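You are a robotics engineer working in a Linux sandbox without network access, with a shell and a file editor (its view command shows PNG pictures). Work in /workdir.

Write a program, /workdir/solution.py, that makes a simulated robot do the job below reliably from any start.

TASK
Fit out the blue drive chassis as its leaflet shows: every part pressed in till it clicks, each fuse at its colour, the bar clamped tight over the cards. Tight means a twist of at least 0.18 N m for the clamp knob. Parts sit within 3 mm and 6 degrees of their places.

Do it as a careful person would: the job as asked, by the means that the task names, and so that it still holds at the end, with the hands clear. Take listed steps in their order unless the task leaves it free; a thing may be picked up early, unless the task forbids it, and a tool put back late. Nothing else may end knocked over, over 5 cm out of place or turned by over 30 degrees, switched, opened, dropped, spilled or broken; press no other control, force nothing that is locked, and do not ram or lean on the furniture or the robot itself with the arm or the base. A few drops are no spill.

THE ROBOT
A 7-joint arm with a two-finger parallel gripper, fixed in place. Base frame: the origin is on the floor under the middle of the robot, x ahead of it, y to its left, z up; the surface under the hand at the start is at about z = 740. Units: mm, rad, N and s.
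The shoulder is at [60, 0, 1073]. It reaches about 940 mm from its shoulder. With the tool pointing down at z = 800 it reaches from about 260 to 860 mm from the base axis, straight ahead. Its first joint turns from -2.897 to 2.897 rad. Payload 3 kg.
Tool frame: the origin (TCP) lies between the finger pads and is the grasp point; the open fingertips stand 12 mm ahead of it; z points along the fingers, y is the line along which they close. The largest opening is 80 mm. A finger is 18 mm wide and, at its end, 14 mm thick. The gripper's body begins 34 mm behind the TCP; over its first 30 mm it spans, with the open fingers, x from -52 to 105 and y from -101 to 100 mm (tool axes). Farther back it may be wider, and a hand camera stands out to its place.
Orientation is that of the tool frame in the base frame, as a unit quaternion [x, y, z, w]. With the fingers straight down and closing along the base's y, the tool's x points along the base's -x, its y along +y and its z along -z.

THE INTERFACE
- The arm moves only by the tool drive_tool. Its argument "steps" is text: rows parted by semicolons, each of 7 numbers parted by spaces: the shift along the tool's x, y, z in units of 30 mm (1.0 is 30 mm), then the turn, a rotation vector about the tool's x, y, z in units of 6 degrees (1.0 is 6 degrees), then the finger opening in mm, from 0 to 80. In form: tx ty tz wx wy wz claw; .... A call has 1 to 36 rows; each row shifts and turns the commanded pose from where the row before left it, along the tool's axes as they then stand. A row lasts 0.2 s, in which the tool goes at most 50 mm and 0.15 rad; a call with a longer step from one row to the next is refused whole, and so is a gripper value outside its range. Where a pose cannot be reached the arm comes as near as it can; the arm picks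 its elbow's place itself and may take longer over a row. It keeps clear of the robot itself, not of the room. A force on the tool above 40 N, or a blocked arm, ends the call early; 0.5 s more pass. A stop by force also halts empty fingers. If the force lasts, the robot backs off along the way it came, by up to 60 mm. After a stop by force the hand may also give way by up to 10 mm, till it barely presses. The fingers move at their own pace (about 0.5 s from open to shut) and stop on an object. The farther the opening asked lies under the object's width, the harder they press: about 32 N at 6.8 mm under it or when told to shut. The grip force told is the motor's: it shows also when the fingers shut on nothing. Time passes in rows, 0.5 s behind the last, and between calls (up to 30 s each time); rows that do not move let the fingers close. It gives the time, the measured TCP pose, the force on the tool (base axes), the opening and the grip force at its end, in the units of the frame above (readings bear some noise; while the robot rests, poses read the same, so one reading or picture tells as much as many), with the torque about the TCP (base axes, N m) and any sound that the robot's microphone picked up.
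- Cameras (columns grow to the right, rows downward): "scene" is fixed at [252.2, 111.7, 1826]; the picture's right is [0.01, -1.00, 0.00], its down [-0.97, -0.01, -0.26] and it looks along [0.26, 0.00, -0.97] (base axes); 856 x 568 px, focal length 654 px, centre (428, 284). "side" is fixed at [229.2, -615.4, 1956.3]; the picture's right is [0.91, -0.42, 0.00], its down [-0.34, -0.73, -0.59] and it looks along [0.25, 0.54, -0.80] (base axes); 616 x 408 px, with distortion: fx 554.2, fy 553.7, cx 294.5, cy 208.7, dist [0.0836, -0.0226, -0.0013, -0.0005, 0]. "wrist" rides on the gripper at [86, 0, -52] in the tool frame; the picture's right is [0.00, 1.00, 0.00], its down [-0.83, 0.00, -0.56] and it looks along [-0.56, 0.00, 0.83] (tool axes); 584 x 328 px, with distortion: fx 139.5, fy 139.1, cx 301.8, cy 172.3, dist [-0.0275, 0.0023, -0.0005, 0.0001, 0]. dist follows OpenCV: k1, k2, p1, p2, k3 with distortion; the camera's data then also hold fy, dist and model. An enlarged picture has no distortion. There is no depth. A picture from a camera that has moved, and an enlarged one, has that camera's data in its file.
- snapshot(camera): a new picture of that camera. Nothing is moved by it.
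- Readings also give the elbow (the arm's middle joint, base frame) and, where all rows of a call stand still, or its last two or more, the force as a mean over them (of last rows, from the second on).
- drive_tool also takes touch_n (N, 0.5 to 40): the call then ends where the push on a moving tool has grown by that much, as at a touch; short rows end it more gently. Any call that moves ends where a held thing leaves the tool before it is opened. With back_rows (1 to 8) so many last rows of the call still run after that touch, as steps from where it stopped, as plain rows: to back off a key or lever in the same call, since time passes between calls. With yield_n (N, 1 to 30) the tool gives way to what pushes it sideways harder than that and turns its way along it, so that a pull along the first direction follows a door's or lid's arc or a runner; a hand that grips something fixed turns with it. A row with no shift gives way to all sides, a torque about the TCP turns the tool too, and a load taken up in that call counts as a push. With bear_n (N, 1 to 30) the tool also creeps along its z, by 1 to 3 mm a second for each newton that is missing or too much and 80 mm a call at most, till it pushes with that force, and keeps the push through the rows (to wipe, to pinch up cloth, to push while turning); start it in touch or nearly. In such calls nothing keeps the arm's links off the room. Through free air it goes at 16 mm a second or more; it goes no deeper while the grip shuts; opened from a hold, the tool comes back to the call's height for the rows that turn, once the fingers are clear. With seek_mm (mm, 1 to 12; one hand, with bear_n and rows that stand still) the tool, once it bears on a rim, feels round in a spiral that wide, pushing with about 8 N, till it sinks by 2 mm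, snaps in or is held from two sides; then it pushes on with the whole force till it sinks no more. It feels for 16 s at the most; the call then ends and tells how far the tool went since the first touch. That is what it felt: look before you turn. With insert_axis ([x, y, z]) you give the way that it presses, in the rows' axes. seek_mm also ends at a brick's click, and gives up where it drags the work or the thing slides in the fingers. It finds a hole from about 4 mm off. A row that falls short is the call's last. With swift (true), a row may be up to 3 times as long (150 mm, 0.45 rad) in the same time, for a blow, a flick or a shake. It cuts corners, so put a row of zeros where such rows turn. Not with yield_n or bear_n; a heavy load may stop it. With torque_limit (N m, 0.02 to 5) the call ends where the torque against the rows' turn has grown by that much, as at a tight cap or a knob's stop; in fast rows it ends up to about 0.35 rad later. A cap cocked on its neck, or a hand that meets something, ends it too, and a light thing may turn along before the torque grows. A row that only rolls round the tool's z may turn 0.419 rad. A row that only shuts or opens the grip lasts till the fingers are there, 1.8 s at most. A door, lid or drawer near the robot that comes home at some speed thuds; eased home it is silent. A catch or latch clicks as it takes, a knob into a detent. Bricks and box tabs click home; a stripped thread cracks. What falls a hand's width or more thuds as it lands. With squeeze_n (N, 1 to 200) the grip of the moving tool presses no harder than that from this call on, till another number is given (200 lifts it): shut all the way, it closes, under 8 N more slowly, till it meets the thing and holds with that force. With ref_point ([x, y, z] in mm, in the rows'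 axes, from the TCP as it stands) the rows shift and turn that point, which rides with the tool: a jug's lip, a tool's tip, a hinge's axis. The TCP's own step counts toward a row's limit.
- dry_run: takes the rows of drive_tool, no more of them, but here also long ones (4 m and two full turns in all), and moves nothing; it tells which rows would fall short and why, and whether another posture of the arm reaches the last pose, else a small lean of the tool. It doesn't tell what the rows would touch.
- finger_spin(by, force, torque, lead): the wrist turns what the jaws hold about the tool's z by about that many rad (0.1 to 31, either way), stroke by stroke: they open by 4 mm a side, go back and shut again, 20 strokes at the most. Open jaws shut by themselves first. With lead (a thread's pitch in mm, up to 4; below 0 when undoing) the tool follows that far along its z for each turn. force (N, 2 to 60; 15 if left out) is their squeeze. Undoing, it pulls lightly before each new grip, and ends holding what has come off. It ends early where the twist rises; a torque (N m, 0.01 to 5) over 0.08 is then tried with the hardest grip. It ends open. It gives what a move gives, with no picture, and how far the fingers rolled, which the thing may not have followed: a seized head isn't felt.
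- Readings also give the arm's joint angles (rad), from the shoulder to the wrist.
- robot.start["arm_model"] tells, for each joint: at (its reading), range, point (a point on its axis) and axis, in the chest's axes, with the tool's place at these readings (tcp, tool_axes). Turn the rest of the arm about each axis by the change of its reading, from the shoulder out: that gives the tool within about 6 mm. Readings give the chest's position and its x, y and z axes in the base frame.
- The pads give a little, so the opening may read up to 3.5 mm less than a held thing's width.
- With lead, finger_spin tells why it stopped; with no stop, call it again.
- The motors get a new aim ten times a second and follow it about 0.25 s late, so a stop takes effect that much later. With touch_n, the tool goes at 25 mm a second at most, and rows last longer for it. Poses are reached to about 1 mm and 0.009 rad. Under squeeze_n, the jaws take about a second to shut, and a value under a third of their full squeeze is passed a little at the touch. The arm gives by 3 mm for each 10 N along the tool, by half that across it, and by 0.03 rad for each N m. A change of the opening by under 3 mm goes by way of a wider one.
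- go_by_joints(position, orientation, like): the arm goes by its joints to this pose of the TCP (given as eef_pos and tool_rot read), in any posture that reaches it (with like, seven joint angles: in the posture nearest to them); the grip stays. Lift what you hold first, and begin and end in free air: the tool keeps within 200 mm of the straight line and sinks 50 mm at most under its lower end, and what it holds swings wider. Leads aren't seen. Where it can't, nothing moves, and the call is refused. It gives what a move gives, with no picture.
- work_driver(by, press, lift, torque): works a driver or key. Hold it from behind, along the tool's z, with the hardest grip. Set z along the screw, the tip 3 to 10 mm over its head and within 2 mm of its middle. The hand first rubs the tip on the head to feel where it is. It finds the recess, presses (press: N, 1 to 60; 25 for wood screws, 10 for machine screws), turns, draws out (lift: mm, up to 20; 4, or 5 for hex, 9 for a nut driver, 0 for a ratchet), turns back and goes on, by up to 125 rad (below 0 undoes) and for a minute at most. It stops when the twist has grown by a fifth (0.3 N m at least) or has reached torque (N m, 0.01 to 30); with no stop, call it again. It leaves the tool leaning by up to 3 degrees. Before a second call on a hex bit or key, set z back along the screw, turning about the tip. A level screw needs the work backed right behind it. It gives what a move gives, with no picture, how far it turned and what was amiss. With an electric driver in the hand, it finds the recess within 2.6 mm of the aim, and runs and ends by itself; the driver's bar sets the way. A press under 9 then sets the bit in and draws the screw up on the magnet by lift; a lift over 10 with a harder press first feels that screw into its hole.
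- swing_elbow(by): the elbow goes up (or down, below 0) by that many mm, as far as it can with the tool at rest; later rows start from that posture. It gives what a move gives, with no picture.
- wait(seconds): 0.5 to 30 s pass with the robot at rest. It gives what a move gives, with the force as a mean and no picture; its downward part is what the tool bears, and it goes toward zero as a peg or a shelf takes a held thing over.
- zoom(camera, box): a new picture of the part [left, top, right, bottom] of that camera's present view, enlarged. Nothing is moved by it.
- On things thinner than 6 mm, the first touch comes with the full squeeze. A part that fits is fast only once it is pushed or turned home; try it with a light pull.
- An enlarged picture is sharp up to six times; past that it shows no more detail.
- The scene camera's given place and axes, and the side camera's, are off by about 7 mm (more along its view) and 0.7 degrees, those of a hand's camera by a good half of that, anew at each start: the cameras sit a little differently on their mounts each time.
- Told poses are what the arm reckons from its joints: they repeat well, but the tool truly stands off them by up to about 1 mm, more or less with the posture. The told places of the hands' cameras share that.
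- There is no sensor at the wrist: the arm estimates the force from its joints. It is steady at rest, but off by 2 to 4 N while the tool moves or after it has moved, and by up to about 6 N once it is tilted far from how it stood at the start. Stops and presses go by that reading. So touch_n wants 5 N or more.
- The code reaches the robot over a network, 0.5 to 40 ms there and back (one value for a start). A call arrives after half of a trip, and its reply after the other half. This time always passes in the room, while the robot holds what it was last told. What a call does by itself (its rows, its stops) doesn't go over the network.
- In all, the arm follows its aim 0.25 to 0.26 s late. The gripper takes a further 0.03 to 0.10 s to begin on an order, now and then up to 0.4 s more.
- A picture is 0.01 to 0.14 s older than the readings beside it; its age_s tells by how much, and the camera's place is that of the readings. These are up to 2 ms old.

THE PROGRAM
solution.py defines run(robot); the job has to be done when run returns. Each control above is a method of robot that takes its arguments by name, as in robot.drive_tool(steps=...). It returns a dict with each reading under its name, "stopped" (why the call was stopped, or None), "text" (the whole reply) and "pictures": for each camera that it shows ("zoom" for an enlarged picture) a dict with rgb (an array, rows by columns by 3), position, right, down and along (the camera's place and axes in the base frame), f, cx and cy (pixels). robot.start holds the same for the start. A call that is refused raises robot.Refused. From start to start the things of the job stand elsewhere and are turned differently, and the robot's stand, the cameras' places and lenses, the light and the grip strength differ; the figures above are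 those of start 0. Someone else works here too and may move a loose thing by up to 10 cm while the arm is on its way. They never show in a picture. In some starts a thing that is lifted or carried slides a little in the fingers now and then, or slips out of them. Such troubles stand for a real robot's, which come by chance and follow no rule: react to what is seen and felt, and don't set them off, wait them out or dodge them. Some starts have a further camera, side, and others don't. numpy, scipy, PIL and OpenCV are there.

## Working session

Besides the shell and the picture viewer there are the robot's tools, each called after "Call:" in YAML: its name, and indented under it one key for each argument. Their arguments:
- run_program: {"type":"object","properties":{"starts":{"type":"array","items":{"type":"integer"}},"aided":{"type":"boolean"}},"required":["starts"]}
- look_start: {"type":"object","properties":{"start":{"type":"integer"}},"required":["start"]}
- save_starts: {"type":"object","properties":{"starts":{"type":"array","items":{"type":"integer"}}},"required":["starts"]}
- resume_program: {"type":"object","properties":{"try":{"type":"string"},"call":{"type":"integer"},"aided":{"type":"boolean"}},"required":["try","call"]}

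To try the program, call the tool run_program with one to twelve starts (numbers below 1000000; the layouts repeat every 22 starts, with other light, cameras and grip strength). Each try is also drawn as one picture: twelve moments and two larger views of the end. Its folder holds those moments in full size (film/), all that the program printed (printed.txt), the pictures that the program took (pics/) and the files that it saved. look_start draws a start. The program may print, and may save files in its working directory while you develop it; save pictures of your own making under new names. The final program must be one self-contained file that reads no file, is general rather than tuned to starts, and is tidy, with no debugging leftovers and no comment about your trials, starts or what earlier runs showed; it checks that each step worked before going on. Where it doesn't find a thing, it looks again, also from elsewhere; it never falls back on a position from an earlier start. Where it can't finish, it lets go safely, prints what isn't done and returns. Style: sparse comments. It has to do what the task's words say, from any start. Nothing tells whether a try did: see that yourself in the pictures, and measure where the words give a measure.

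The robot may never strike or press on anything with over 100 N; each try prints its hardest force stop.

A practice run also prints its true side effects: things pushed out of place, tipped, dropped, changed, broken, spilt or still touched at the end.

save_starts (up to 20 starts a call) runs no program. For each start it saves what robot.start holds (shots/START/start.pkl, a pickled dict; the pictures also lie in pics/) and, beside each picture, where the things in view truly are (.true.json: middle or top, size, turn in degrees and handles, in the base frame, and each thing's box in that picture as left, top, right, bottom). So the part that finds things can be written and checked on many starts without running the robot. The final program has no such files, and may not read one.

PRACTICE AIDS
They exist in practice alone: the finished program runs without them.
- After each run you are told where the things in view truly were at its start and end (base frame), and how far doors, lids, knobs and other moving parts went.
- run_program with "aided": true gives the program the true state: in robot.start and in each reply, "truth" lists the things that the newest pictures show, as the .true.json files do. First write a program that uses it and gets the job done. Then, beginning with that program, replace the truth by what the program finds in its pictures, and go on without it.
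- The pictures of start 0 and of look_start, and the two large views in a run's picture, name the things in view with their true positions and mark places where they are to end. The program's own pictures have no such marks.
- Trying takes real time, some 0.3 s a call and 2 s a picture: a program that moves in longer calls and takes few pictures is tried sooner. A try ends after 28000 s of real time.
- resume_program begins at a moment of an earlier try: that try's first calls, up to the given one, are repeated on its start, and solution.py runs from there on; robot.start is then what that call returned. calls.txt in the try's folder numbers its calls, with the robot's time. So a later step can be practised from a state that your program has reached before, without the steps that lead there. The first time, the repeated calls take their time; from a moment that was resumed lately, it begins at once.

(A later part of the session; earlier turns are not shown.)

View /workdir/runs/059_start100/film.png

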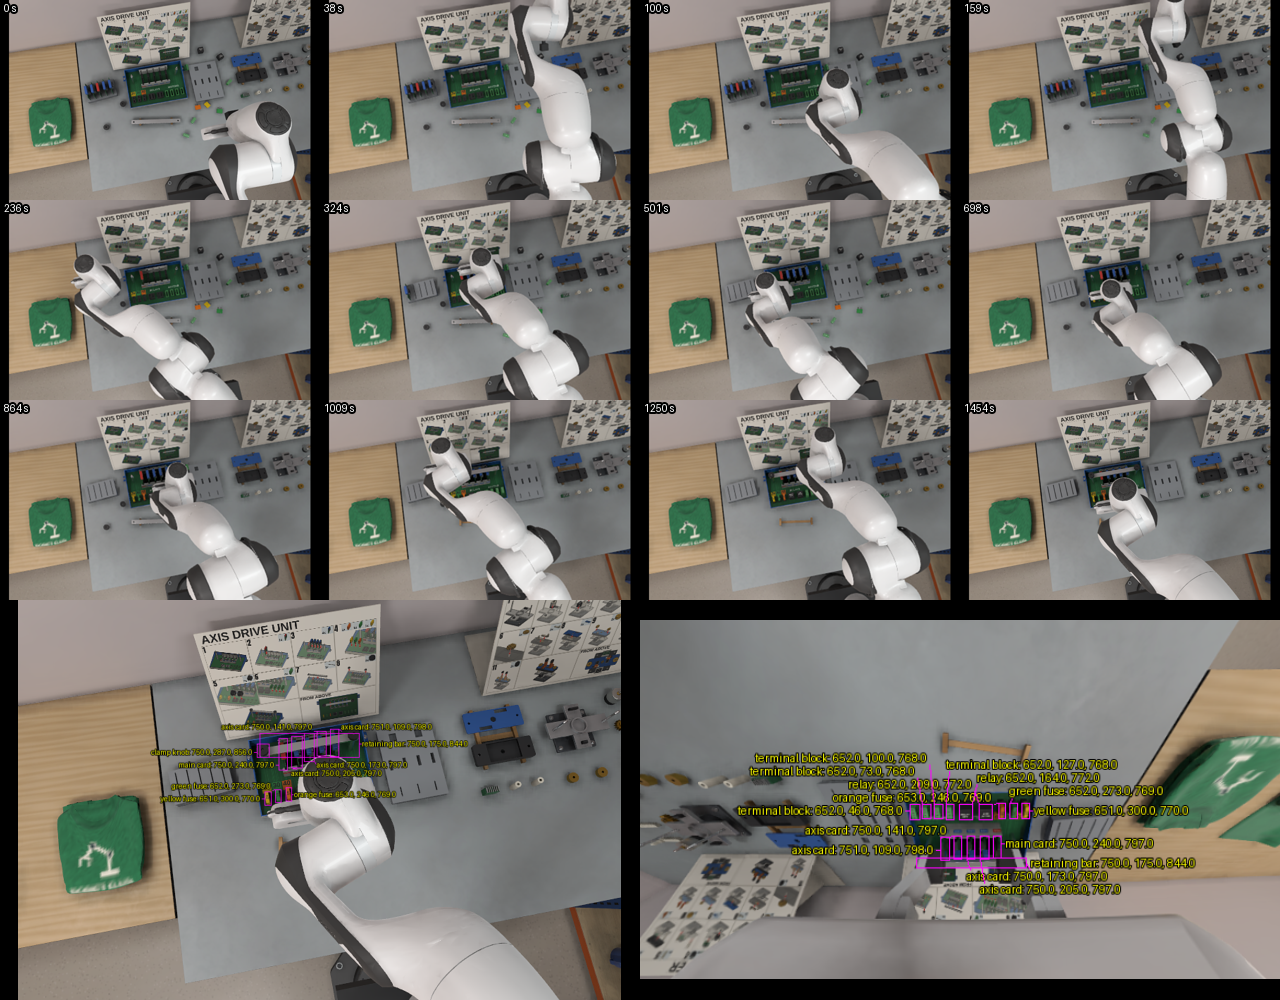

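View /workdir/runs/059_start101/film.png

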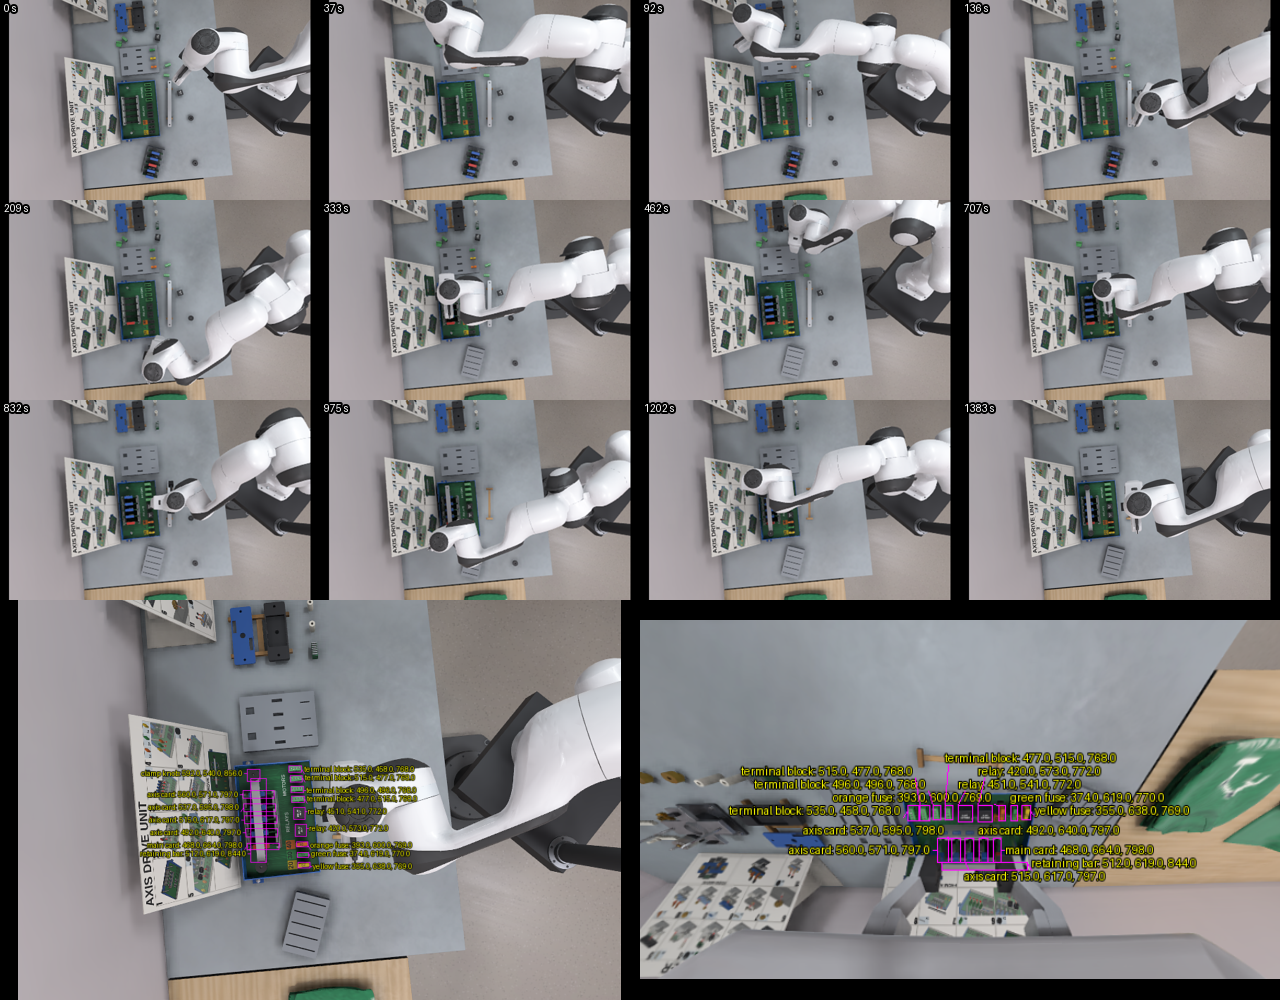

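View /workdir/runs/059_start102/film.png

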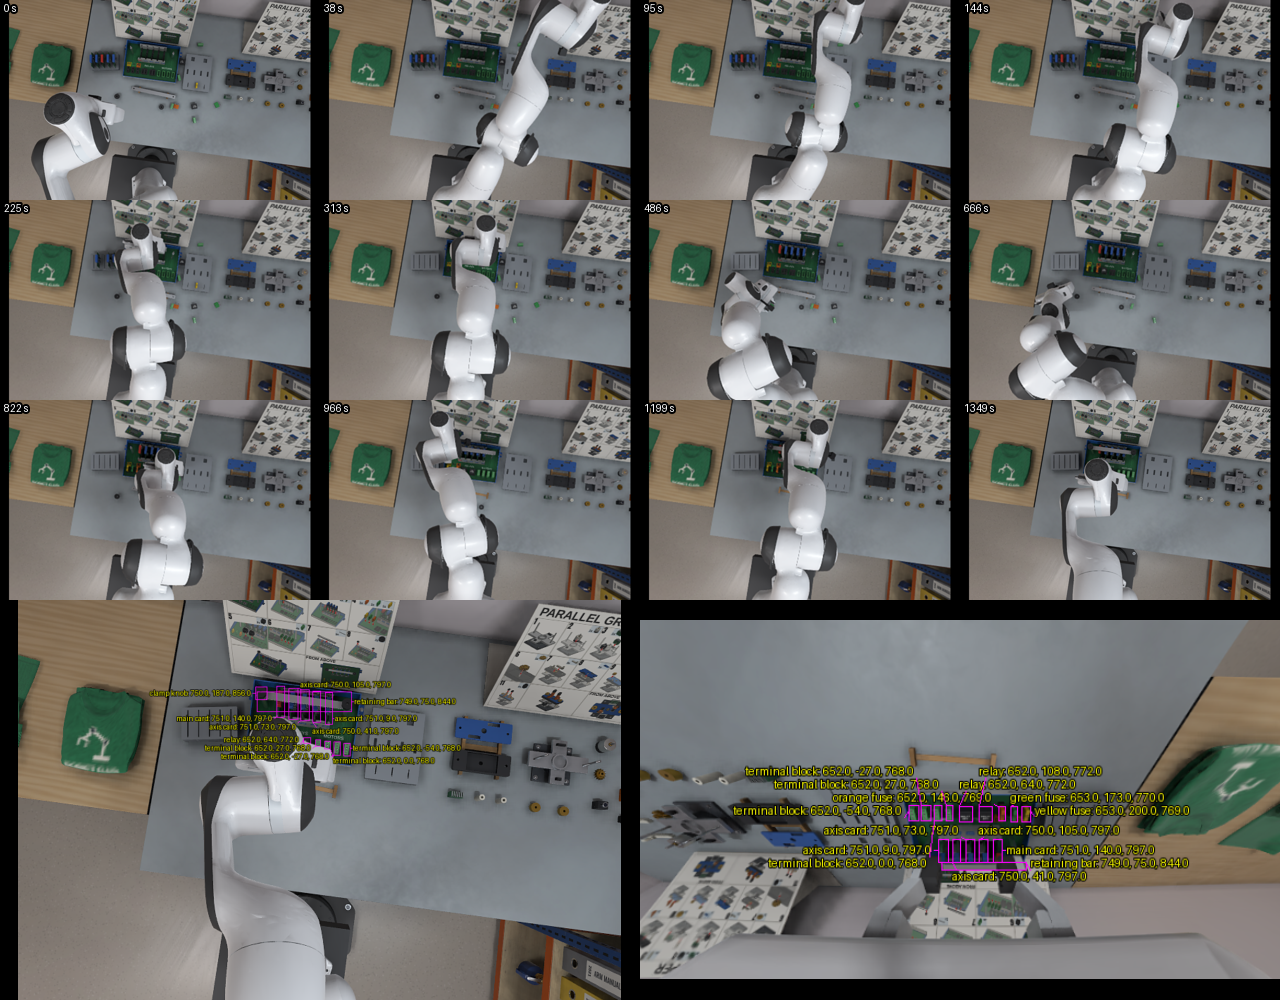

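View /workdir/runs/059_start103/film.png

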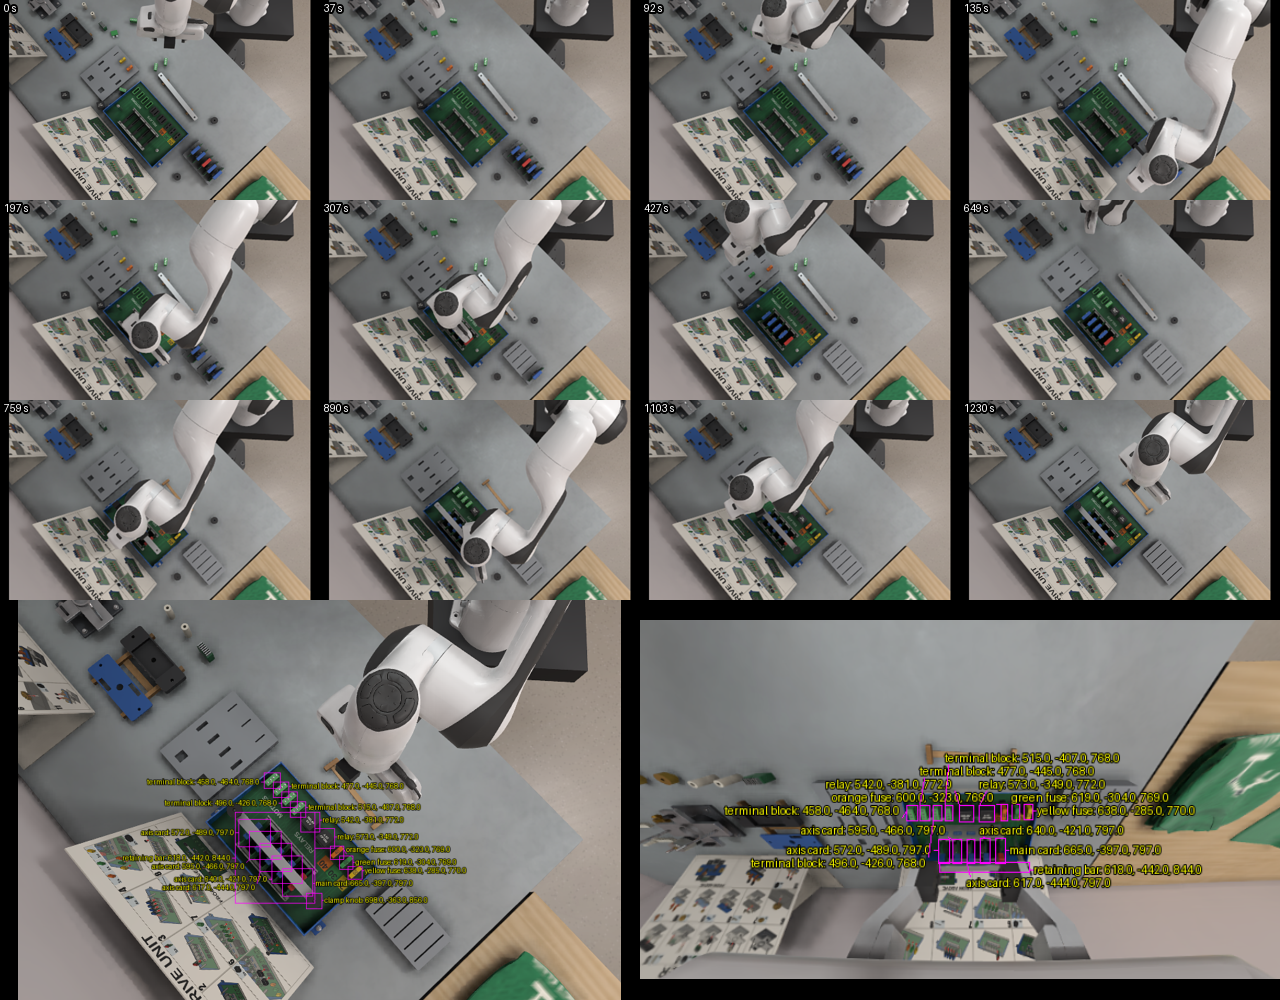

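```bash
cd /workdir && cat > dev/knobs.py <<'EOF'
import sys, glob, re, cv2, numpy as np
rows=[]
for r in sys.argv[1:]:
    z=sorted(glob.glob(f'runs/{r}/pics/*_zoom.png'), key=lambda f:int(re.findall(r'(\d+)_zoom',f)[0]))
    n=[int(re.findall(r'(\d+)_zoom',f)[0]) for f in z]
    pick=[z[i] for i in range(1,len(z)) if n[i]-n[i-1]>55][-2:]
    ims=[]
    for f in pick:
        im=cv2.imread(f); im=cv2.resize(im,(320,int(320*im.shape[0]/im.shape[1])))
        o=np.zeros((320,320,3),np.uint8); o[:min(320,im.shape[0])]=im[:320]
        cv2.putText(o,r[4:]+' '+f.split('/')[-1][:-9],(3,14),0,.5,(255,0,255),1); ims.append(o)
    while len(ims)<2: ims.append(np.zeros((320,320,3),np.uint8))
    rows.append(np.hstack(ims))
if len(rows)%2: rows.append(np.zeros_like(rows[0]))
cv2.imwrite('pics/knobs.png', np.vstack([np.hstack(rows[i:i+2]) for i in range(0,len(rows),2)]))
EOF
python3 dev/knobs.py 058_start118 058_start119 058_start120 058_start121 059_start100 059_start101 059_start102 059_start103
```

```text
(no output)
```

View /workdir/pics/knobs.png

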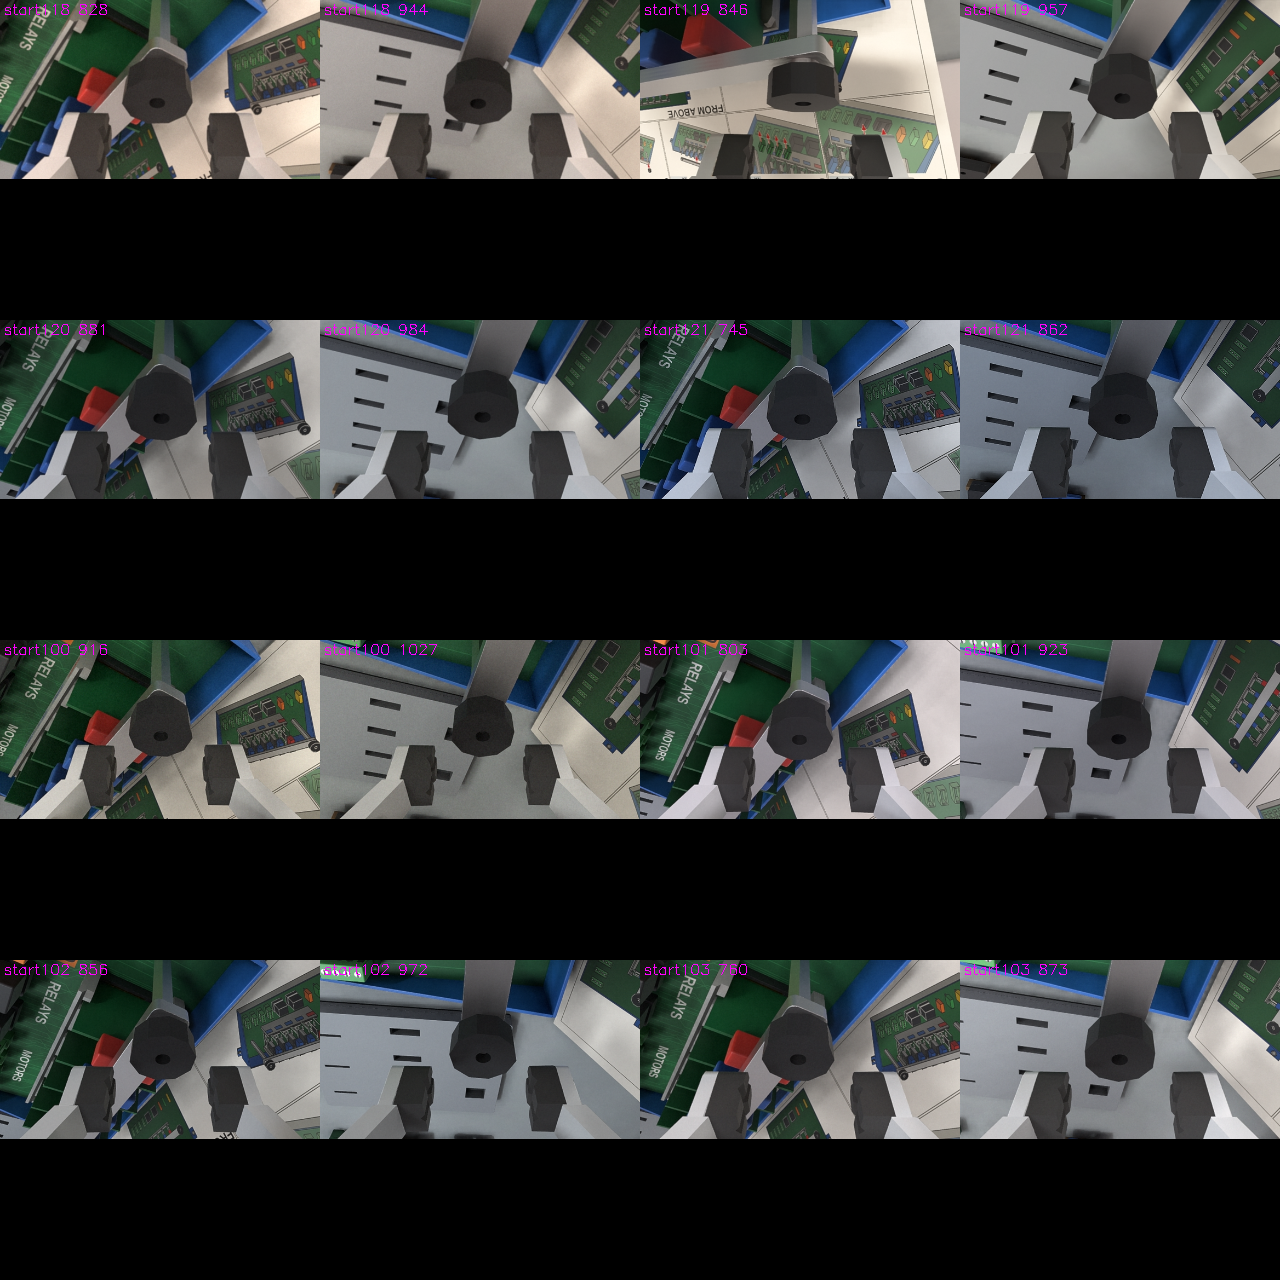

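```bash
cd /workdir && ls runs/058_start119/pics | tail -30 | grep png; sed -n '/def stroke/,/def touches/p' solution.py | head -24; sed -n '/def sees_at/,/def press/p' solution.py; awk 'NR>660 && NR<800 && $4!="drive_tool"' runs/058_start119/calls.txt
```

```text
665_zoom.png
671_zoom.png
680_zoom.png
682_zoom.png
684_zoom.png
687_zoom.png
694_zoom.png
696_zoom.png
713_zoom.png
846_zoom.png
850_zoom.png
856_zoom.png
858_zoom.png
873_zoom.png
957_zoom.png
    def stroke(self, knob, seat):
        """The hold on a knob at the start of a stroke, as upright as reach allows, and the stroke's angle."""
        ground, yaws = self.scene.ground(knob), np.arange(150, -151, -6)
        for tilt in (0, 12, 20, 28, 36):
            level = 6 * np.cos(np.radians(tilt)) + 9 * np.sin(np.radians(tilt)) - 13
            holds = np.array([shift(z=level) @ turn(Z, yaw) @ turn(Y, -tilt) @ DOWN @ shift(z=-6) for yaw in yaws])
            risks, _ = self.hazard(ground, seat @ holds, np.full(len(yaws), KNOB_OPENING))
            joints = [self.cell.can_hold(tool, ground) for tool in shift(z=24) @ seat @ holds]
            risks += [np.inf if angles is None or abs(angles[6]) > 2.6 else .3 * abs(angles[6]) for angles in joints]
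            for sweep in (156, 120, 96):
                worst = np.lib.stride_tricks.sliding_window_view(risks, sweep // 6 + 1).max(1)
                if worst.min() < 9:
                    return holds[worst.argmin()], sweep
        raise Trouble("a knob was out of reach for turning")

    def touches(self, part, ground):
    def sees_at(self, part, seat, heights):
        """Whether a picture from here shows the part in its seat, within this range of heights."""
        kind, others = part.kind, self.scene.around(seat[:3, 3], part)
        picture = self.arm.photograph(apply(seat, kind.middle), 2 if kind is BAR else 3.5)
        tries = [fit(kind.shape, shift(z=height) @ seat, [picture], (.5, .5, 1.5, .015, .015, .015), (2, 1.2, .8, .6), others)[0]
                 for height in (0, 3.5, 7)]
        merit, T = max(((close_merit(kind, T, picture, others), T) for T in tries), key=lambda found: found[0])
        return merit > .45 and sits_in(kind, T, seat, heights)

    def press(self, seat):
662 898.1 s zoom
791 1153.4 s zoom
794 1159.1 s zoom
```

View /workdir/runs/058_start119/pics/846_zoom.png

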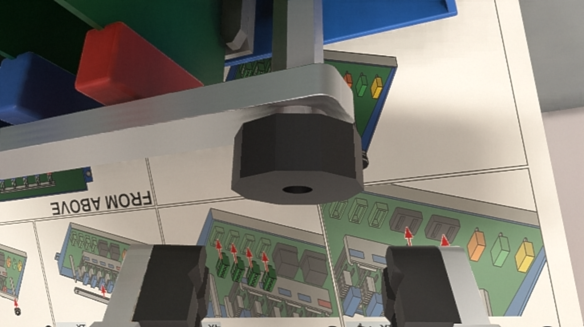

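Call:
run_program:
  starts: [104,105,106,107]

```text
start 104: the program ran to its end; ended at 1277 s after 857 calls; force stops 0; side effects: none; picture: runs/060_start104/film.png
truly, at the start (base frame, mm): retaining bar middle [533.0, 119.0, 756.0], turned -91.0 degrees; main card middle [643.0, 385.0, 788.0], turned -81.0 degrees; axis card middle [633.0, 441.0, 788.0], turned -81.0 degrees; axis card middle [653.0, 323.0, 788.0], turned -81.0 degrees; axis card middle [638.0, 412.0, 788.0], turned -81.0 degrees; axis card middle [648.0, 353.0, 788.0], turned -81.0 degrees; yellow fuse middle [610.0, -140.0, 763.0], turned -90.0 degrees; green fuse middle [578.0, -266.0, 744.0], turned -95.0 degrees; orange fuse middle [610.0, -94.0, 763.0], turned -90.0 degrees; relay middle [522.0, -193.0, 758.0], turned -87.0 degrees; relay middle [823.0, -231.0, 754.0], turned -115.0 degrees; terminal block middle [472.0, 112.0, 754.0], turned 85.0 degrees; terminal block middle [496.0, -99.0, 754.0], turned -57.0 degrees; terminal block middle [795.0, -271.0, 746.0], turned -178.0 degrees; terminal block middle [483.0, -14.0, 754.0], turned 175.0 degrees; clamp knob middle [813.0, 399.0, 748.0], turned 15.0 degrees
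truly, at the end (base frame, mm): retaining bar middle [751.0, 126.0, 844.0], turned 90.0 degrees; main card middle [751.0, 190.0, 797.0], turned -90.0 degrees; axis card middle [750.0, 155.0, 797.0], turned -90.0 degrees; axis card middle [750.0, 59.0, 798.0], turned -89.0 degrees; axis card middle [751.0, 123.0, 797.0], turned -90.0 degrees; axis card middle [751.0, 91.0, 798.0], turned -90.0 degrees; yellow fuse middle [653.0, 250.0, 769.0], turned 90.0 degrees; green fuse middle [653.0, 223.0, 769.0], turned 90.0 degrees; orange fuse middle [653.0, 196.0, 769.0], turned 90.0 degrees; relay middle [651.0, 158.0, 772.0], turned 90.0 degrees; relay middle [653.0, 113.0, 772.0], turned 90.0 degrees; terminal block middle [652.0, 77.0, 768.0], turned 90.0 degrees; terminal block middle [652.0, 23.0, 768.0], turned -90.0 degrees; terminal block middle [652.0, -4.0, 768.0], turned 90.0 degrees; terminal block middle [652.0, 50.0, 768.0], turned -89.0 degrees; clamp knob middle [750.0, 13.0, 856.0], turned 157.0 degrees
The chassis is fitted out.

start 105: the program ran to its end; ended at 2623 s after 1711 calls; force stops 2, the hardest at 40 N; side effects: none; picture: runs/060_start105/film.png
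truly, at the start (base frame, mm): retaining bar middle [564.0, 55.0, 756.0], turned -86.0 degrees; main card middle [623.0, 345.0, 788.0], turned -88.0 degrees; axis card middle [620.0, 402.0, 788.0], turned -88.0 degrees; axis card middle [625.0, 282.0, 788.0], turned -88.0 degrees; axis card middle [622.0, 372.0, 788.0], turned -88.0 degrees; axis card middle [624.0, 312.0, 788.0], turned -88.0 degrees; yellow fuse middle [610.0, -190.0, 763.0], turned -90.0 degrees; green fuse middle [553.0, -317.0, 744.0], turned -155.0 degrees; orange fuse middle [586.0, -145.0, 764.0], turned 90.0 degrees; relay middle [426.0, -217.0, 758.0], turned -103.0 degrees; relay middle [843.0, -228.0, 754.0], turned -94.0 degrees; terminal block middle [648.0, -95.0, 754.0], turned -56.0 degrees; terminal block middle [807.0, -92.0, 754.0], turned -163.0 degrees; terminal block middle [547.0, -217.0, 754.0], turned 124.0 degrees; terminal block middle [479.0, 67.0, 754.0], turned -136.0 degrees; clamp knob middle [747.0, 300.0, 748.0], turned 79.0 degrees
truly, at the end (base frame, mm): retaining bar middle [749.0, 75.0, 844.0], turned -90.0 degrees; main card middle [750.0, 140.0, 797.0], turned -90.0 degrees; axis card middle [750.0, 41.0, 797.0], turned -90.0 degrees; axis card middle [750.0, 73.0, 797.0], turned -90.0 degrees; axis card middle [750.0, 8.0, 797.0], turned -90.0 degrees; axis card middle [750.0, 105.0, 797.0], turned -90.0 degrees; yellow fuse middle [653.0, 200.0, 769.0], turned -90.0 degrees; green fuse middle [652.0, 173.0, 770.0], turned 90.0 degrees; orange fuse middle [652.0, 146.0, 769.0], turned 90.0 degrees; relay middle [653.0, 108.0, 771.0], turned 90.0 degrees; relay middle [652.0, 64.0, 772.0], turned -90.0 degrees; terminal block middle [652.0, 0.0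, 768.0], turned -90.0 degrees; terminal block middle [652.0, -54.0, 768.0], turned -90.0 degrees; terminal block middle [652.0, -27.0, 768.0], turned 89.0 degrees; terminal block middle [652.0, 27.0, 768.0], turned 90.0 degrees; clamp knob middle [750.0, -37.0, 856.0], turned -52.0 degrees
At 268 s the fingers did not get hold of the axis card.
At 371 s there was no free way to a place.
At 393 s there was no free way to a place.
At 419 s there was no free way to a place.
At 478 s the green fuse slipped out of the fingers.
At 603 s the orange fuse did not come free.
At 665 s the orange fuse did not come free.
At 728 s the orange fuse did not come free.
At 780 s the orange fuse slipped out of the fingers.
Not fitted: knob.

start 106: the program ran to its end; ended at 1322 s after 847 calls; force stops 0; side effects: none; picture: runs/060_start106/film.png
truly, at the start (base frame, mm): retaining bar middle [368.0, 490.0, 756.0], turned -45.0 degrees; main card middle [296.0, 770.0, 788.0], turned -41.0 degrees; axis card middle [253.0, 808.0, 788.0], turned -41.0 degrees; axis card middle [343.0, 729.0, 788.0], turned -41.0 degrees; axis card middle [276.0, 788.0, 788.0], turned -41.0 degrees; axis card middle [321.0, 749.0, 788.0], turned -41.0 degrees; yellow fuse middle [601.0, 332.0, 763.0], turned -45.0 degrees; green fuse middle [634.0, 300.0, 763.0], turned -45.0 degrees; orange fuse middle [569.0, 365.0, 763.0], turned -45.0 degrees; relay middle [516.0, 253.0, 758.0], turned -66.0 degrees; relay middle [362.0, 425.0, 758.0], turned -119.0 degrees; terminal block middle [684.0, 256.0, 746.0], turned 133.0 degrees; terminal block middle [763.0, 501.0, 754.0], turned 10.0 degrees; terminal block middle [501.0, 190.0, 754.0], turned 22.0 degrees; terminal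 block middle [606.0, 212.0, 754.0], turned -159.0 degrees; clamp knob middle [269.0, 449.0, 748.0], turned -160.0 degrees
truly, at the end (base frame, mm): retaining bar middle [513.0, 619.0, 844.0], turned -45.0 degrees; main card middle [468.0, 665.0, 797.0], turned -45.0 degrees; axis card middle [537.0, 595.0, 797.0], turned -45.0 degrees; axis card middle [514.0, 617.0, 798.0], turned -45.0 degrees; axis card middle [560.0, 571.0, 797.0], turned -45.0 degrees; axis card middle [492.0, 640.0, 797.0], turned -45.0 degrees; yellow fuse middle [355.0, 638.0, 770.0], turned 135.0 degrees; green fuse middle [374.0, 619.0, 769.0], turned -45.0 degrees; orange fuse middle [394.0, 600.0, 769.0], turned -45.0 degrees; relay middle [452.0, 542.0, 772.0], turned -45.0 degrees; relay middle [420.0, 573.0, 771.0], turned 135.0 degrees; terminal block middle [496.0, 496.0, 768.0], turned -45.0 degrees; terminal block middle [535.0, 458.0, 768.0], turned -46.0 degrees; terminal block middle [477.0, 515.0, 768.0], turned 135.0 degrees; terminal block middle [515.0, 477.0, 768.0], turned -45.0 degrees; clamp knob middle [592.0, 540.0, 856.0], turned -53.0 degrees
At 401 s the green fuse is no longer where it was.
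At 444 s the orange fuse is no longer where it was.
The chassis is fitted out.

start 107: the program ran to its end; ended at 1391 s after 915 calls; force stops 0; side effects: none; picture: runs/060_start107/film.png
truly, at the start (base frame, mm): retaining bar middle [549.0, 301.0, 756.0], turned -91.0 degrees; main card middle [584.0, 538.0, 788.0], turned -90.0 degrees; axis card middle [584.0, 595.0, 788.0], turned -90.0 degrees; axis card middle [583.0, 475.0, 788.0], turned -90.0 degrees; axis card middle [584.0, 565.0, 788.0], turned -90.0 degrees; axis card middle [584.0, 505.0, 788.0], turned -90.0 degrees; yellow fuse middle [610.0, 10.0, 763.0], turned -90.0 degrees; green fuse middle [511.0, -115.0, 744.0], turned -11.0 degrees; orange fuse middle [629.0, 106.0, 744.0], turned 120.0 degrees; relay middle [874.0, -3.0, 758.0], turned 39.0 degrees; relay middle [425.0, 10.0, 758.0], turned -142.0 degrees; terminal block middle [532.0, -52.0, 754.0], turned -123.0 degrees; terminal block middle [666.0, -111.0, 754.0], turned 6.0 degrees; terminal block middle [452.0, 220.0, 754.0], turned -160.0 degrees; terminal block middle [475.0, 155.0, 754.0], turned 19.0 degrees; clamp knob middle [670.0, 494.0, 748.0], turned -35.0 degrees
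truly, at the end (base frame, mm): retaining bar middle [751.0, 275.0, 844.0], turned -90.0 degrees; main card middle [750.0, 339.0, 797.0], turned -90.0 degrees; axis card middle [750.0, 241.0, 797.0], turned -90.0 degrees; axis card middle [751.0, 305.0, 797.0], turned -90.0 degrees; axis card middle [750.0, 209.0, 797.0], turned -90.0 degrees; axis card middle [751.0, 273.0, 797.0], turned -90.0 degrees; yellow fuse middle [653.0, 400.0, 769.0], turned 90.0 degrees; green fuse middle [653.0, 373.0, 770.0], turned -90.0 degrees; orange fuse middle [653.0, 346.0, 769.0], turned -90.0 degrees; relay middle [653.0, 263.0, 771.0], turned 90.0 degrees; relay middle [653.0, 308.0, 771.0], turned -90.0 degrees; terminal block middle [652.0, 200.0, 768.0], turned -90.0 degrees; terminal block middle [652.0, 146.0, 768.0], turned 89.0 degrees; terminal block middle [652.0, 227.0, 768.0], turned 91.0 degrees; terminal block middle [652.0, 173.0, 768.0], turned 90.0 degrees; clamp knob middle [750.0, 387.0, 856.0], turned -92.0 degrees
The chassis is fitted out.
```

View /workdir/runs/060_start105/film.png

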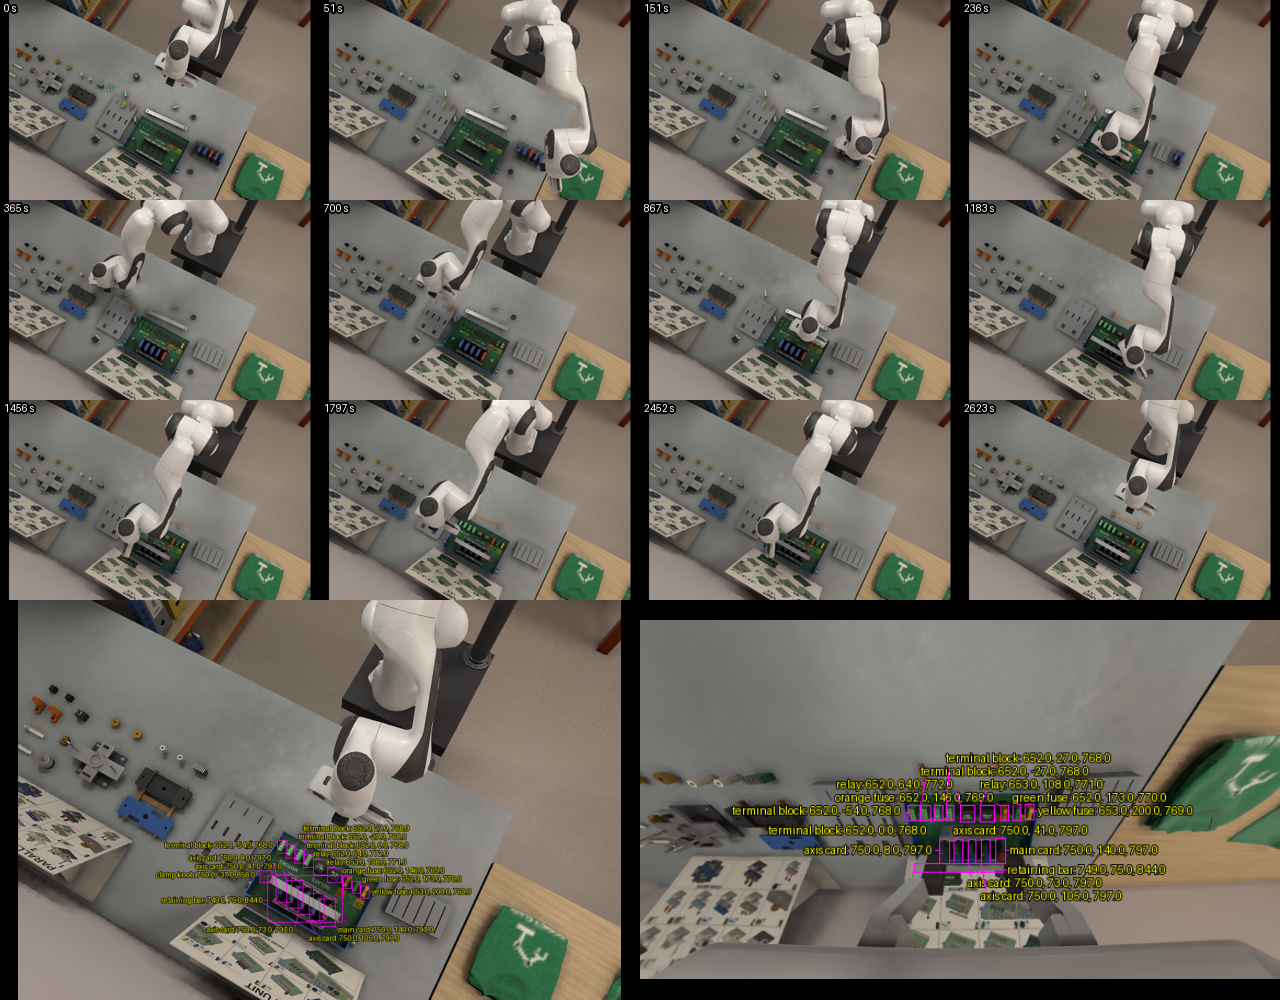

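```bash
cd /workdir; awk '$2>1150 && $4!="drive_tool"' runs/060_start105/calls.txt | tr '\n' ';'; echo; ls runs/060_start105/pics | grep png | sort -n | tail -70 | tr '\n' ' '; grep -v "drive_tool$\|zoom$\|snapshot$" runs/060_start105/calls.txt | head -20
```

```text
895 1159.1 s zoom;981 1364.0 s zoom;984 1370.9 s zoom;990 1376.5 s zoom;992 1380.6 s zoom;1005 1391.1 s zoom;1090 1596.1 s zoom;1092 1598.9 s swing_elbow;1093 1598.9 s zoom;1095 1601.5 s swing_elbow;1096 1601.5 s zoom;1098 1604.3 s zoom;1111 1631.7 s zoom;1113 1634.8 s swing_elbow;1114 1634.8 s zoom;1116 1636.6 s zoom;1118 1638.2 s zoom;1136 1672.0 s zoom;1138 1674.9 s swing_elbow;1139 1674.9 s zoom;1141 1677.5 s swing_elbow;1142 1677.5 s zoom;1144 1679.1 s zoom;1158 1709.6 s zoom;1160 1712.4 s swing_elbow;1161 1712.4 s zoom;1163 1715.0 s swing_elbow;1164 1715.0 s zoom;1166 1717.4 s swing_elbow;1167 1717.5 s zoom;1184 1750.4 s zoom;1186 1753.7 s swing_elbow;1187 1753.7 s zoom;1189 1755.5 s zoom;1191 1757.1 s zoom;1193 1764.3 s swing_elbow;1206 1789.0 s zoom;1208 1791.8 s swing_elbow;1209 1791.8 s zoom;1211 1793.6 s zoom;1213 1797.2 s zoom;1231 1827.3 s zoom;1233 1830.5 s swing_elbow;1234 1830.5 s zoom;1236 1832.3 s zoom;1238 1833.9 s zoom;1240 1841.1 s swing_elbow;1257 1868.4 s zoom;1259 1871.2 s swing_elbow;1260 1871.2 s zoom;1262 1873.8 s swing_elbow;1263 1873.8 s zoom;1265 1876.2 s swing_elbow;1266 1876.2 s zoom;1280 1906.4 s zoom;1282 1909.5 s swing_elbow;1283 1909.6 s zoom;1285 1911.3 s zoom;1287 1914.9 s zoom;1300 1942.0 s zoom;1302 1944.8 s swing_elbow;1303 1944.9 s zoom;1305 1947.4 s swing_elbow;1306 1947.5 s zoom;1308 1950.2 s zoom;1322 1979.2 s zoom;1324 1982.3 s swing_elbow;1325 1982.3 s zoom;1327 1984.1 s zoom;1329 1987.6 s zoom;1343 2015.2 s zoom;1345 2018.0 s swing_elbow;1346 2018.0 s zoom;1348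 2020.6 s swing_elbow;1349 2020.6 s zoom;1351 2023.0 s swing_elbow;1352 2023.0 s zoom;1368 2055.0 s zoom;1370 2058.2 s swing_elbow;1371 2058.2 s zoom;1373 2060.0 s zoom;1375 2063.6 s zoom;1389 2090.9 s zoom;1391 2093.8 s swing_elbow;1392 2093.8 s zoom;1394 2096.3 s swing_elbow;1395 2096.3 s zoom;1397 2099.1 s zoom;1412 2129.0 s zoom;1414 2132.1 s swing_elbow;1415 2132.1 s zoom;1417 2133.9 s zoom;1419 2137.5 s zoom;1437 2167.3 s zoom;1439 2170.1 s swing_elbow;1440 2170.2 s zoom;1442 2172.7 s swing_elbow;1443 2172.7 s zoom;1445 2175.1 s swing_elbow;1446 2175.1 s zoom;1459 2203.5 s zoom;1461 2206.6 s swing_elbow;1462 2206.7 s zoom;1464 2208.4 s zoom;1466 2210.0 s zoom;1481 2241.2 s zoom;1483 2244.1 s swing_elbow;1484 2244.1 s zoom;1486 2246.7 s swing_elbow;1487 2246.7 s zoom;1489 2248.3 s zoom;1506 2280.1 s zoom;1508 2282.9 s swing_elbow;1509 2282.9 s zoom;1511 2285.5 s swing_elbow;1512 2285.5 s zoom;1514 2288.3 s zoom;1527 2316.5 s zoom;1529 2319.6 s swing_elbow;1530 2319.6 s zoom;1532 2321.4 s zoom;1534 2323.0 s zoom;1552 2355.4 s zoom;1554 2358.3 s swing_elbow;1555 2358.3 s zoom;1557 2360.9 s swing_elbow;1558 2360.9 s zoom;1560 2362.5 s zoom;1577 2395.9 s zoom;1579 2398.8 s swing_elbow;1580 2398.8 s zoom;1582 2401.4 s swing_elbow;1583 2401.4 s zoom;1585 2405.0 s zoom;1599 2432.3 s zoom;1601 2435.5 s swing_elbow;1602 2435.5 s zoom;1604 2437.3 s zoom;1606 2438.9 s zoom;1620 2469.7 s zoom;1622 2472.6 s swing_elbow;1623 2472.6 s zoom;1625 2475.2 s swing_elbow;1626 2475.2 s zoom;1628 2477.6 s swing_elbow;1629 2477.6 s zoom;1644 2509.0 s zoom;1646 2511.8 s swing_elbow;1647 2511.8 s zoom;1649 2514.4 s swing_elbow;1650 2514.4 s zoom;1652 2516.8 s swing_elbow;1653 2516.9 s zoom;1668 2547.5 s zoom;1670 2550.7 s swing_elbow;1671 2550.7 s zoom;1673 2552.5 s zoom;1675 2555.3 s zoom;1689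 2583.4 s zoom;1691 2586.3 s swing_elbow;1692 2586.3 s zoom;1694 2588.1 s zoom;1696 2590.9 s zoom;1710 2619.5 s zoom;
1375_zoom.png 1389_zoom.png 1392_zoom.png 1394_zoom.png 1396_zoom.png 1411_zoom.png 1414_zoom.png 1417_zoom.png 1420_zoom.png 1436_zoom.png 1439_zoom.png 1441_zoom.png 1443_zoom.png 1457_zoom.png 1460_zoom.png 1463_zoom.png 1466_zoom.png 1481_zoom.png 1484_zoom.png 1486_zoom.png 1488_zoom.png 1506_zoom.png 1509_zoom.png 1512_zoom.png 1515_zoom.png 1528_zoom.png 1531_zoom.png 1533_zoom.png 1536_zoom.png 1551_zoom.png 1554_zoom.png 1557_zoom.png 1559_zoom.png 1576_zoom.png 1579_zoom.png 1582_zoom.png 1584_zoom.png 1597_zoom.png 1600_zoom.png 1602_zoom.png 1604_zoom.png 1623_zoom.png 1626_zoom.png 1629_zoom.png 1631_zoom.png 1648_zoom.png 1651_zoom.png 1654_zoom.png 1656_zoom.png 1670_zoom.png 1673_zoom.png 1675_zoom.png 1677_zoom.png 1692_zoom.png 1695_zoom.png 1698_zoom.png 1701_zoom.png 1716_zoom.png 1719_zoom.png 1722_zoom.png 1725_zoom.png 1740_zoom.png 1743_zoom.png 1745_zoom.png 1747_zoom.png 1762_zoom.png 1765_zoom.png 1767_zoom.png 1769_zoom.png 1783_zoom.png 20 28.8 s swing_elbow
23 31.7 s swing_elbow
26 34.8 s swing_elbow
43 61.7 s swing_elbow
60 84.4 s swing_elbow
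65 91.2 s swing_elbow
96 137.9 s swing_elbow
99 140.5 s swing_elbow
102 143.3 s swing_elbow
356 454.8 s swing_elbow
361 458.9 s swing_elbow
387 499.1 s swing_elbow
421 543.2 s swing_elbow
562 751.8 s swing_elbow
604 807.0 s swing_elbow
618 824.2 s swing_elbow
669 891.7 s swing_elbow
688 911.5 s swing_elbow
691 914.1 s swing_elbow
694 916.5 s swing_elbow
```

```bash
cd /workdir && ls runs/060_start105/pics | grep png | sort -n | awk -F_ '$1>940 && $1<1215' | tr '\n' ' '; echo; cat dev/rs.py; sed -n '/^def close_merit/,/^def /p' solution.py; sed -n '/^def sits_in/,/^# ---/p' solution.py; sed -n '/^def fit(/,/^def slide/p' solution.py; grep -n "KNOB = \|KNOB_OPENING =" -A4 solution.py
```

```text
952_zoom.png 1041_zoom.png 1044_zoom.png 1050_zoom.png 1052_zoom.png 1066_zoom.png 1153_zoom.png 1156_zoom.png 1159_zoom.png 1161_zoom.png 1175_zoom.png 1178_zoom.png 1180_zoom.png 1182_zoom.png 1200_zoom.png 1203_zoom.png 1206_zoom.png 1208_zoom.png 
from off import *
K={k.name:k for k in CLICKING+[BAR,KNOB]}
S={'chassis':CHASSIS,'wall':WALL,'leaflet':LEAFLET,'other leaflet':LEAFLET,'tray':TRAY,'rack':RACK,'rests':RESTS,'plates':PLATES}
def job_of(run):
    d='/workdir/runs/'+run; n=int(run.split('start')[1])
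    st,P=load_run(d)
    class R: start=pickle.load(open(f'/workdir/shots/{n if n<40 else n%22}/start.pkl','rb'))
    job=Job(R); job.arm.set_frame(st['frame'],st['lens']); sc=job.scene
    sc.clutter=cv2.resize(st['clutter'],Ground.SIZE[::-1],interpolation=cv2.INTER_NEAREST)
    sc.fixtures={k:(S[k],T) for k,T in st['fix'].items()}
    sc.parts=[Part(K[n],T,m) for n,T,m in st['parts']]
    return job,st,P
def show(g):
    im=np.clip(g.height*2.5,0,255).astype(np.uint8)[::-1,::-1]
    cv2.imwrite('/workdir/pics/a.png',cv2.applyColorMap(im,cv2.COLORMAP_TURBO))
def close_merit(kind, T, picture, others=()):
    """How well one close picture bears a pose out. The edges across it count most, as they tell the height."""
    across = abs(visible_edges(kind.shape, T, picture, others)[2][:, 1]) > .7
    if len(across) < 3:
        return 0.
    merit = .4 * paintwork(kind, [T], [picture], others) if kind in SMALL_PARTS else 0
    for which, within, weight in ((across, .5, .7), (~across, .9, .3)):
        merit += weight * support(kind.shape, T, picture, others, within)[which].sum() / (which.sum() + 4)
    return merit


def held_pose(kind, grasp, picture):
def sits_in(kind, T, seat, proud=10.):
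    """Whether a part at this pose is in the seat, standing no prouder than that."""
    x, y, z = (T - seat)[:3, 3]
    along = T[:3, 0] @ seat[:3, 0]
    aligned = kind.round or (abs(along) if kind.symmetric else along) > .99
    return aligned and np.hypot(x, y) < (4 if kind.round else 2.5) and -6 < z < proud and lean(T) < (1 if kind is BAR else 6)


# ---------------------------------------------------------------- finding things
def fit(shape, T, pictures, spread, reaches=(2.5, 1.5, 1, .7), others=()):
    """Refines a pose on the edges in the pictures; spread is its doubt in mm and rad, in its own axes.

    Several pictures may each be off by a little. Returns the pose, and the pose as each one shows it.
    """
    first, count = T, len(pictures)
    play, doubt = np.zeros((count, 3)), np.r_[spread, np.full(3 * count, .6 if count > 1 else .01)]
    for reach in reaches:
        offsets, rates = [], []
        for i, picture in enumerate(pictures):
            offset, rate = edge_equations(shape, T @ shift(*play[i]), picture, reach, others)
            offsets.append(offset)
            rates.append(np.hstack([rate[:, :6], np.kron(np.eye(count)[i], rate[:, :3])]))
        drift = np.r_[untwist(inv(first) @ T), play.ravel()]
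        step = robust_step(np.concatenate(offsets), np.concatenate(rates), drift, doubt)
        T, play = T @ twist(step[:6]), play + step[6:].reshape(-1, 3)
    return T, [T @ shift(*own) for own in play]


def support(shape, T, picture, others=(), within=.4):
    """For each edge point in view, how well (0 to 1) the picture bears it out."""
    points, pixels, normals = visible_edges(shape, T, picture, others)
    if len(points) < 3:
        return np.zeros(0)
    slack = max(.8, within * picture.scale(apply(T, points.mean(0))))
    offset, strength = picture.nearest_edges(pixels, normals, round(2.5 * slack))
    return np.exp(-.5 * (offset / slack) ** 2) * np.clip(strength / .2 - .4, 0, 1)


def agreement(shape, poses, pictures, others=()):
    marks = np.concatenate([support(shape, T, picture, others) for T, picture in zip(poses, pictures)])
    return marks.sum() / (len(marks) + 15)


def slide_onto(shape, T, picture, reach, others=()):
754:KNOB = Kind("knob", knob_shape(), ("dark",), (27.6, 27.6, 12), 13, [((0, 0, 0), (5.5, 5.5, 1))], steady=15, round=True)
755-BAR = Kind("bar", bar_shape(), (), (248, 20, 8), 24, steady=10)
756-MAIN_CARD = Kind("main card", card_shape(False), ("red", "green"), (40, 11.8, 18.3), 42, symmetric=False)
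757-AXIS_CARD = Kind("axis card", card_shape(True), ("blue", "green"), (40, 11.8, 18.3), 42, symmetric=False)
758-CARDS, SMALL_PARTS = [MAIN_CARD, AXIS_CARD], [*FUSES, RELAY, BLOCK, KNOB]
```

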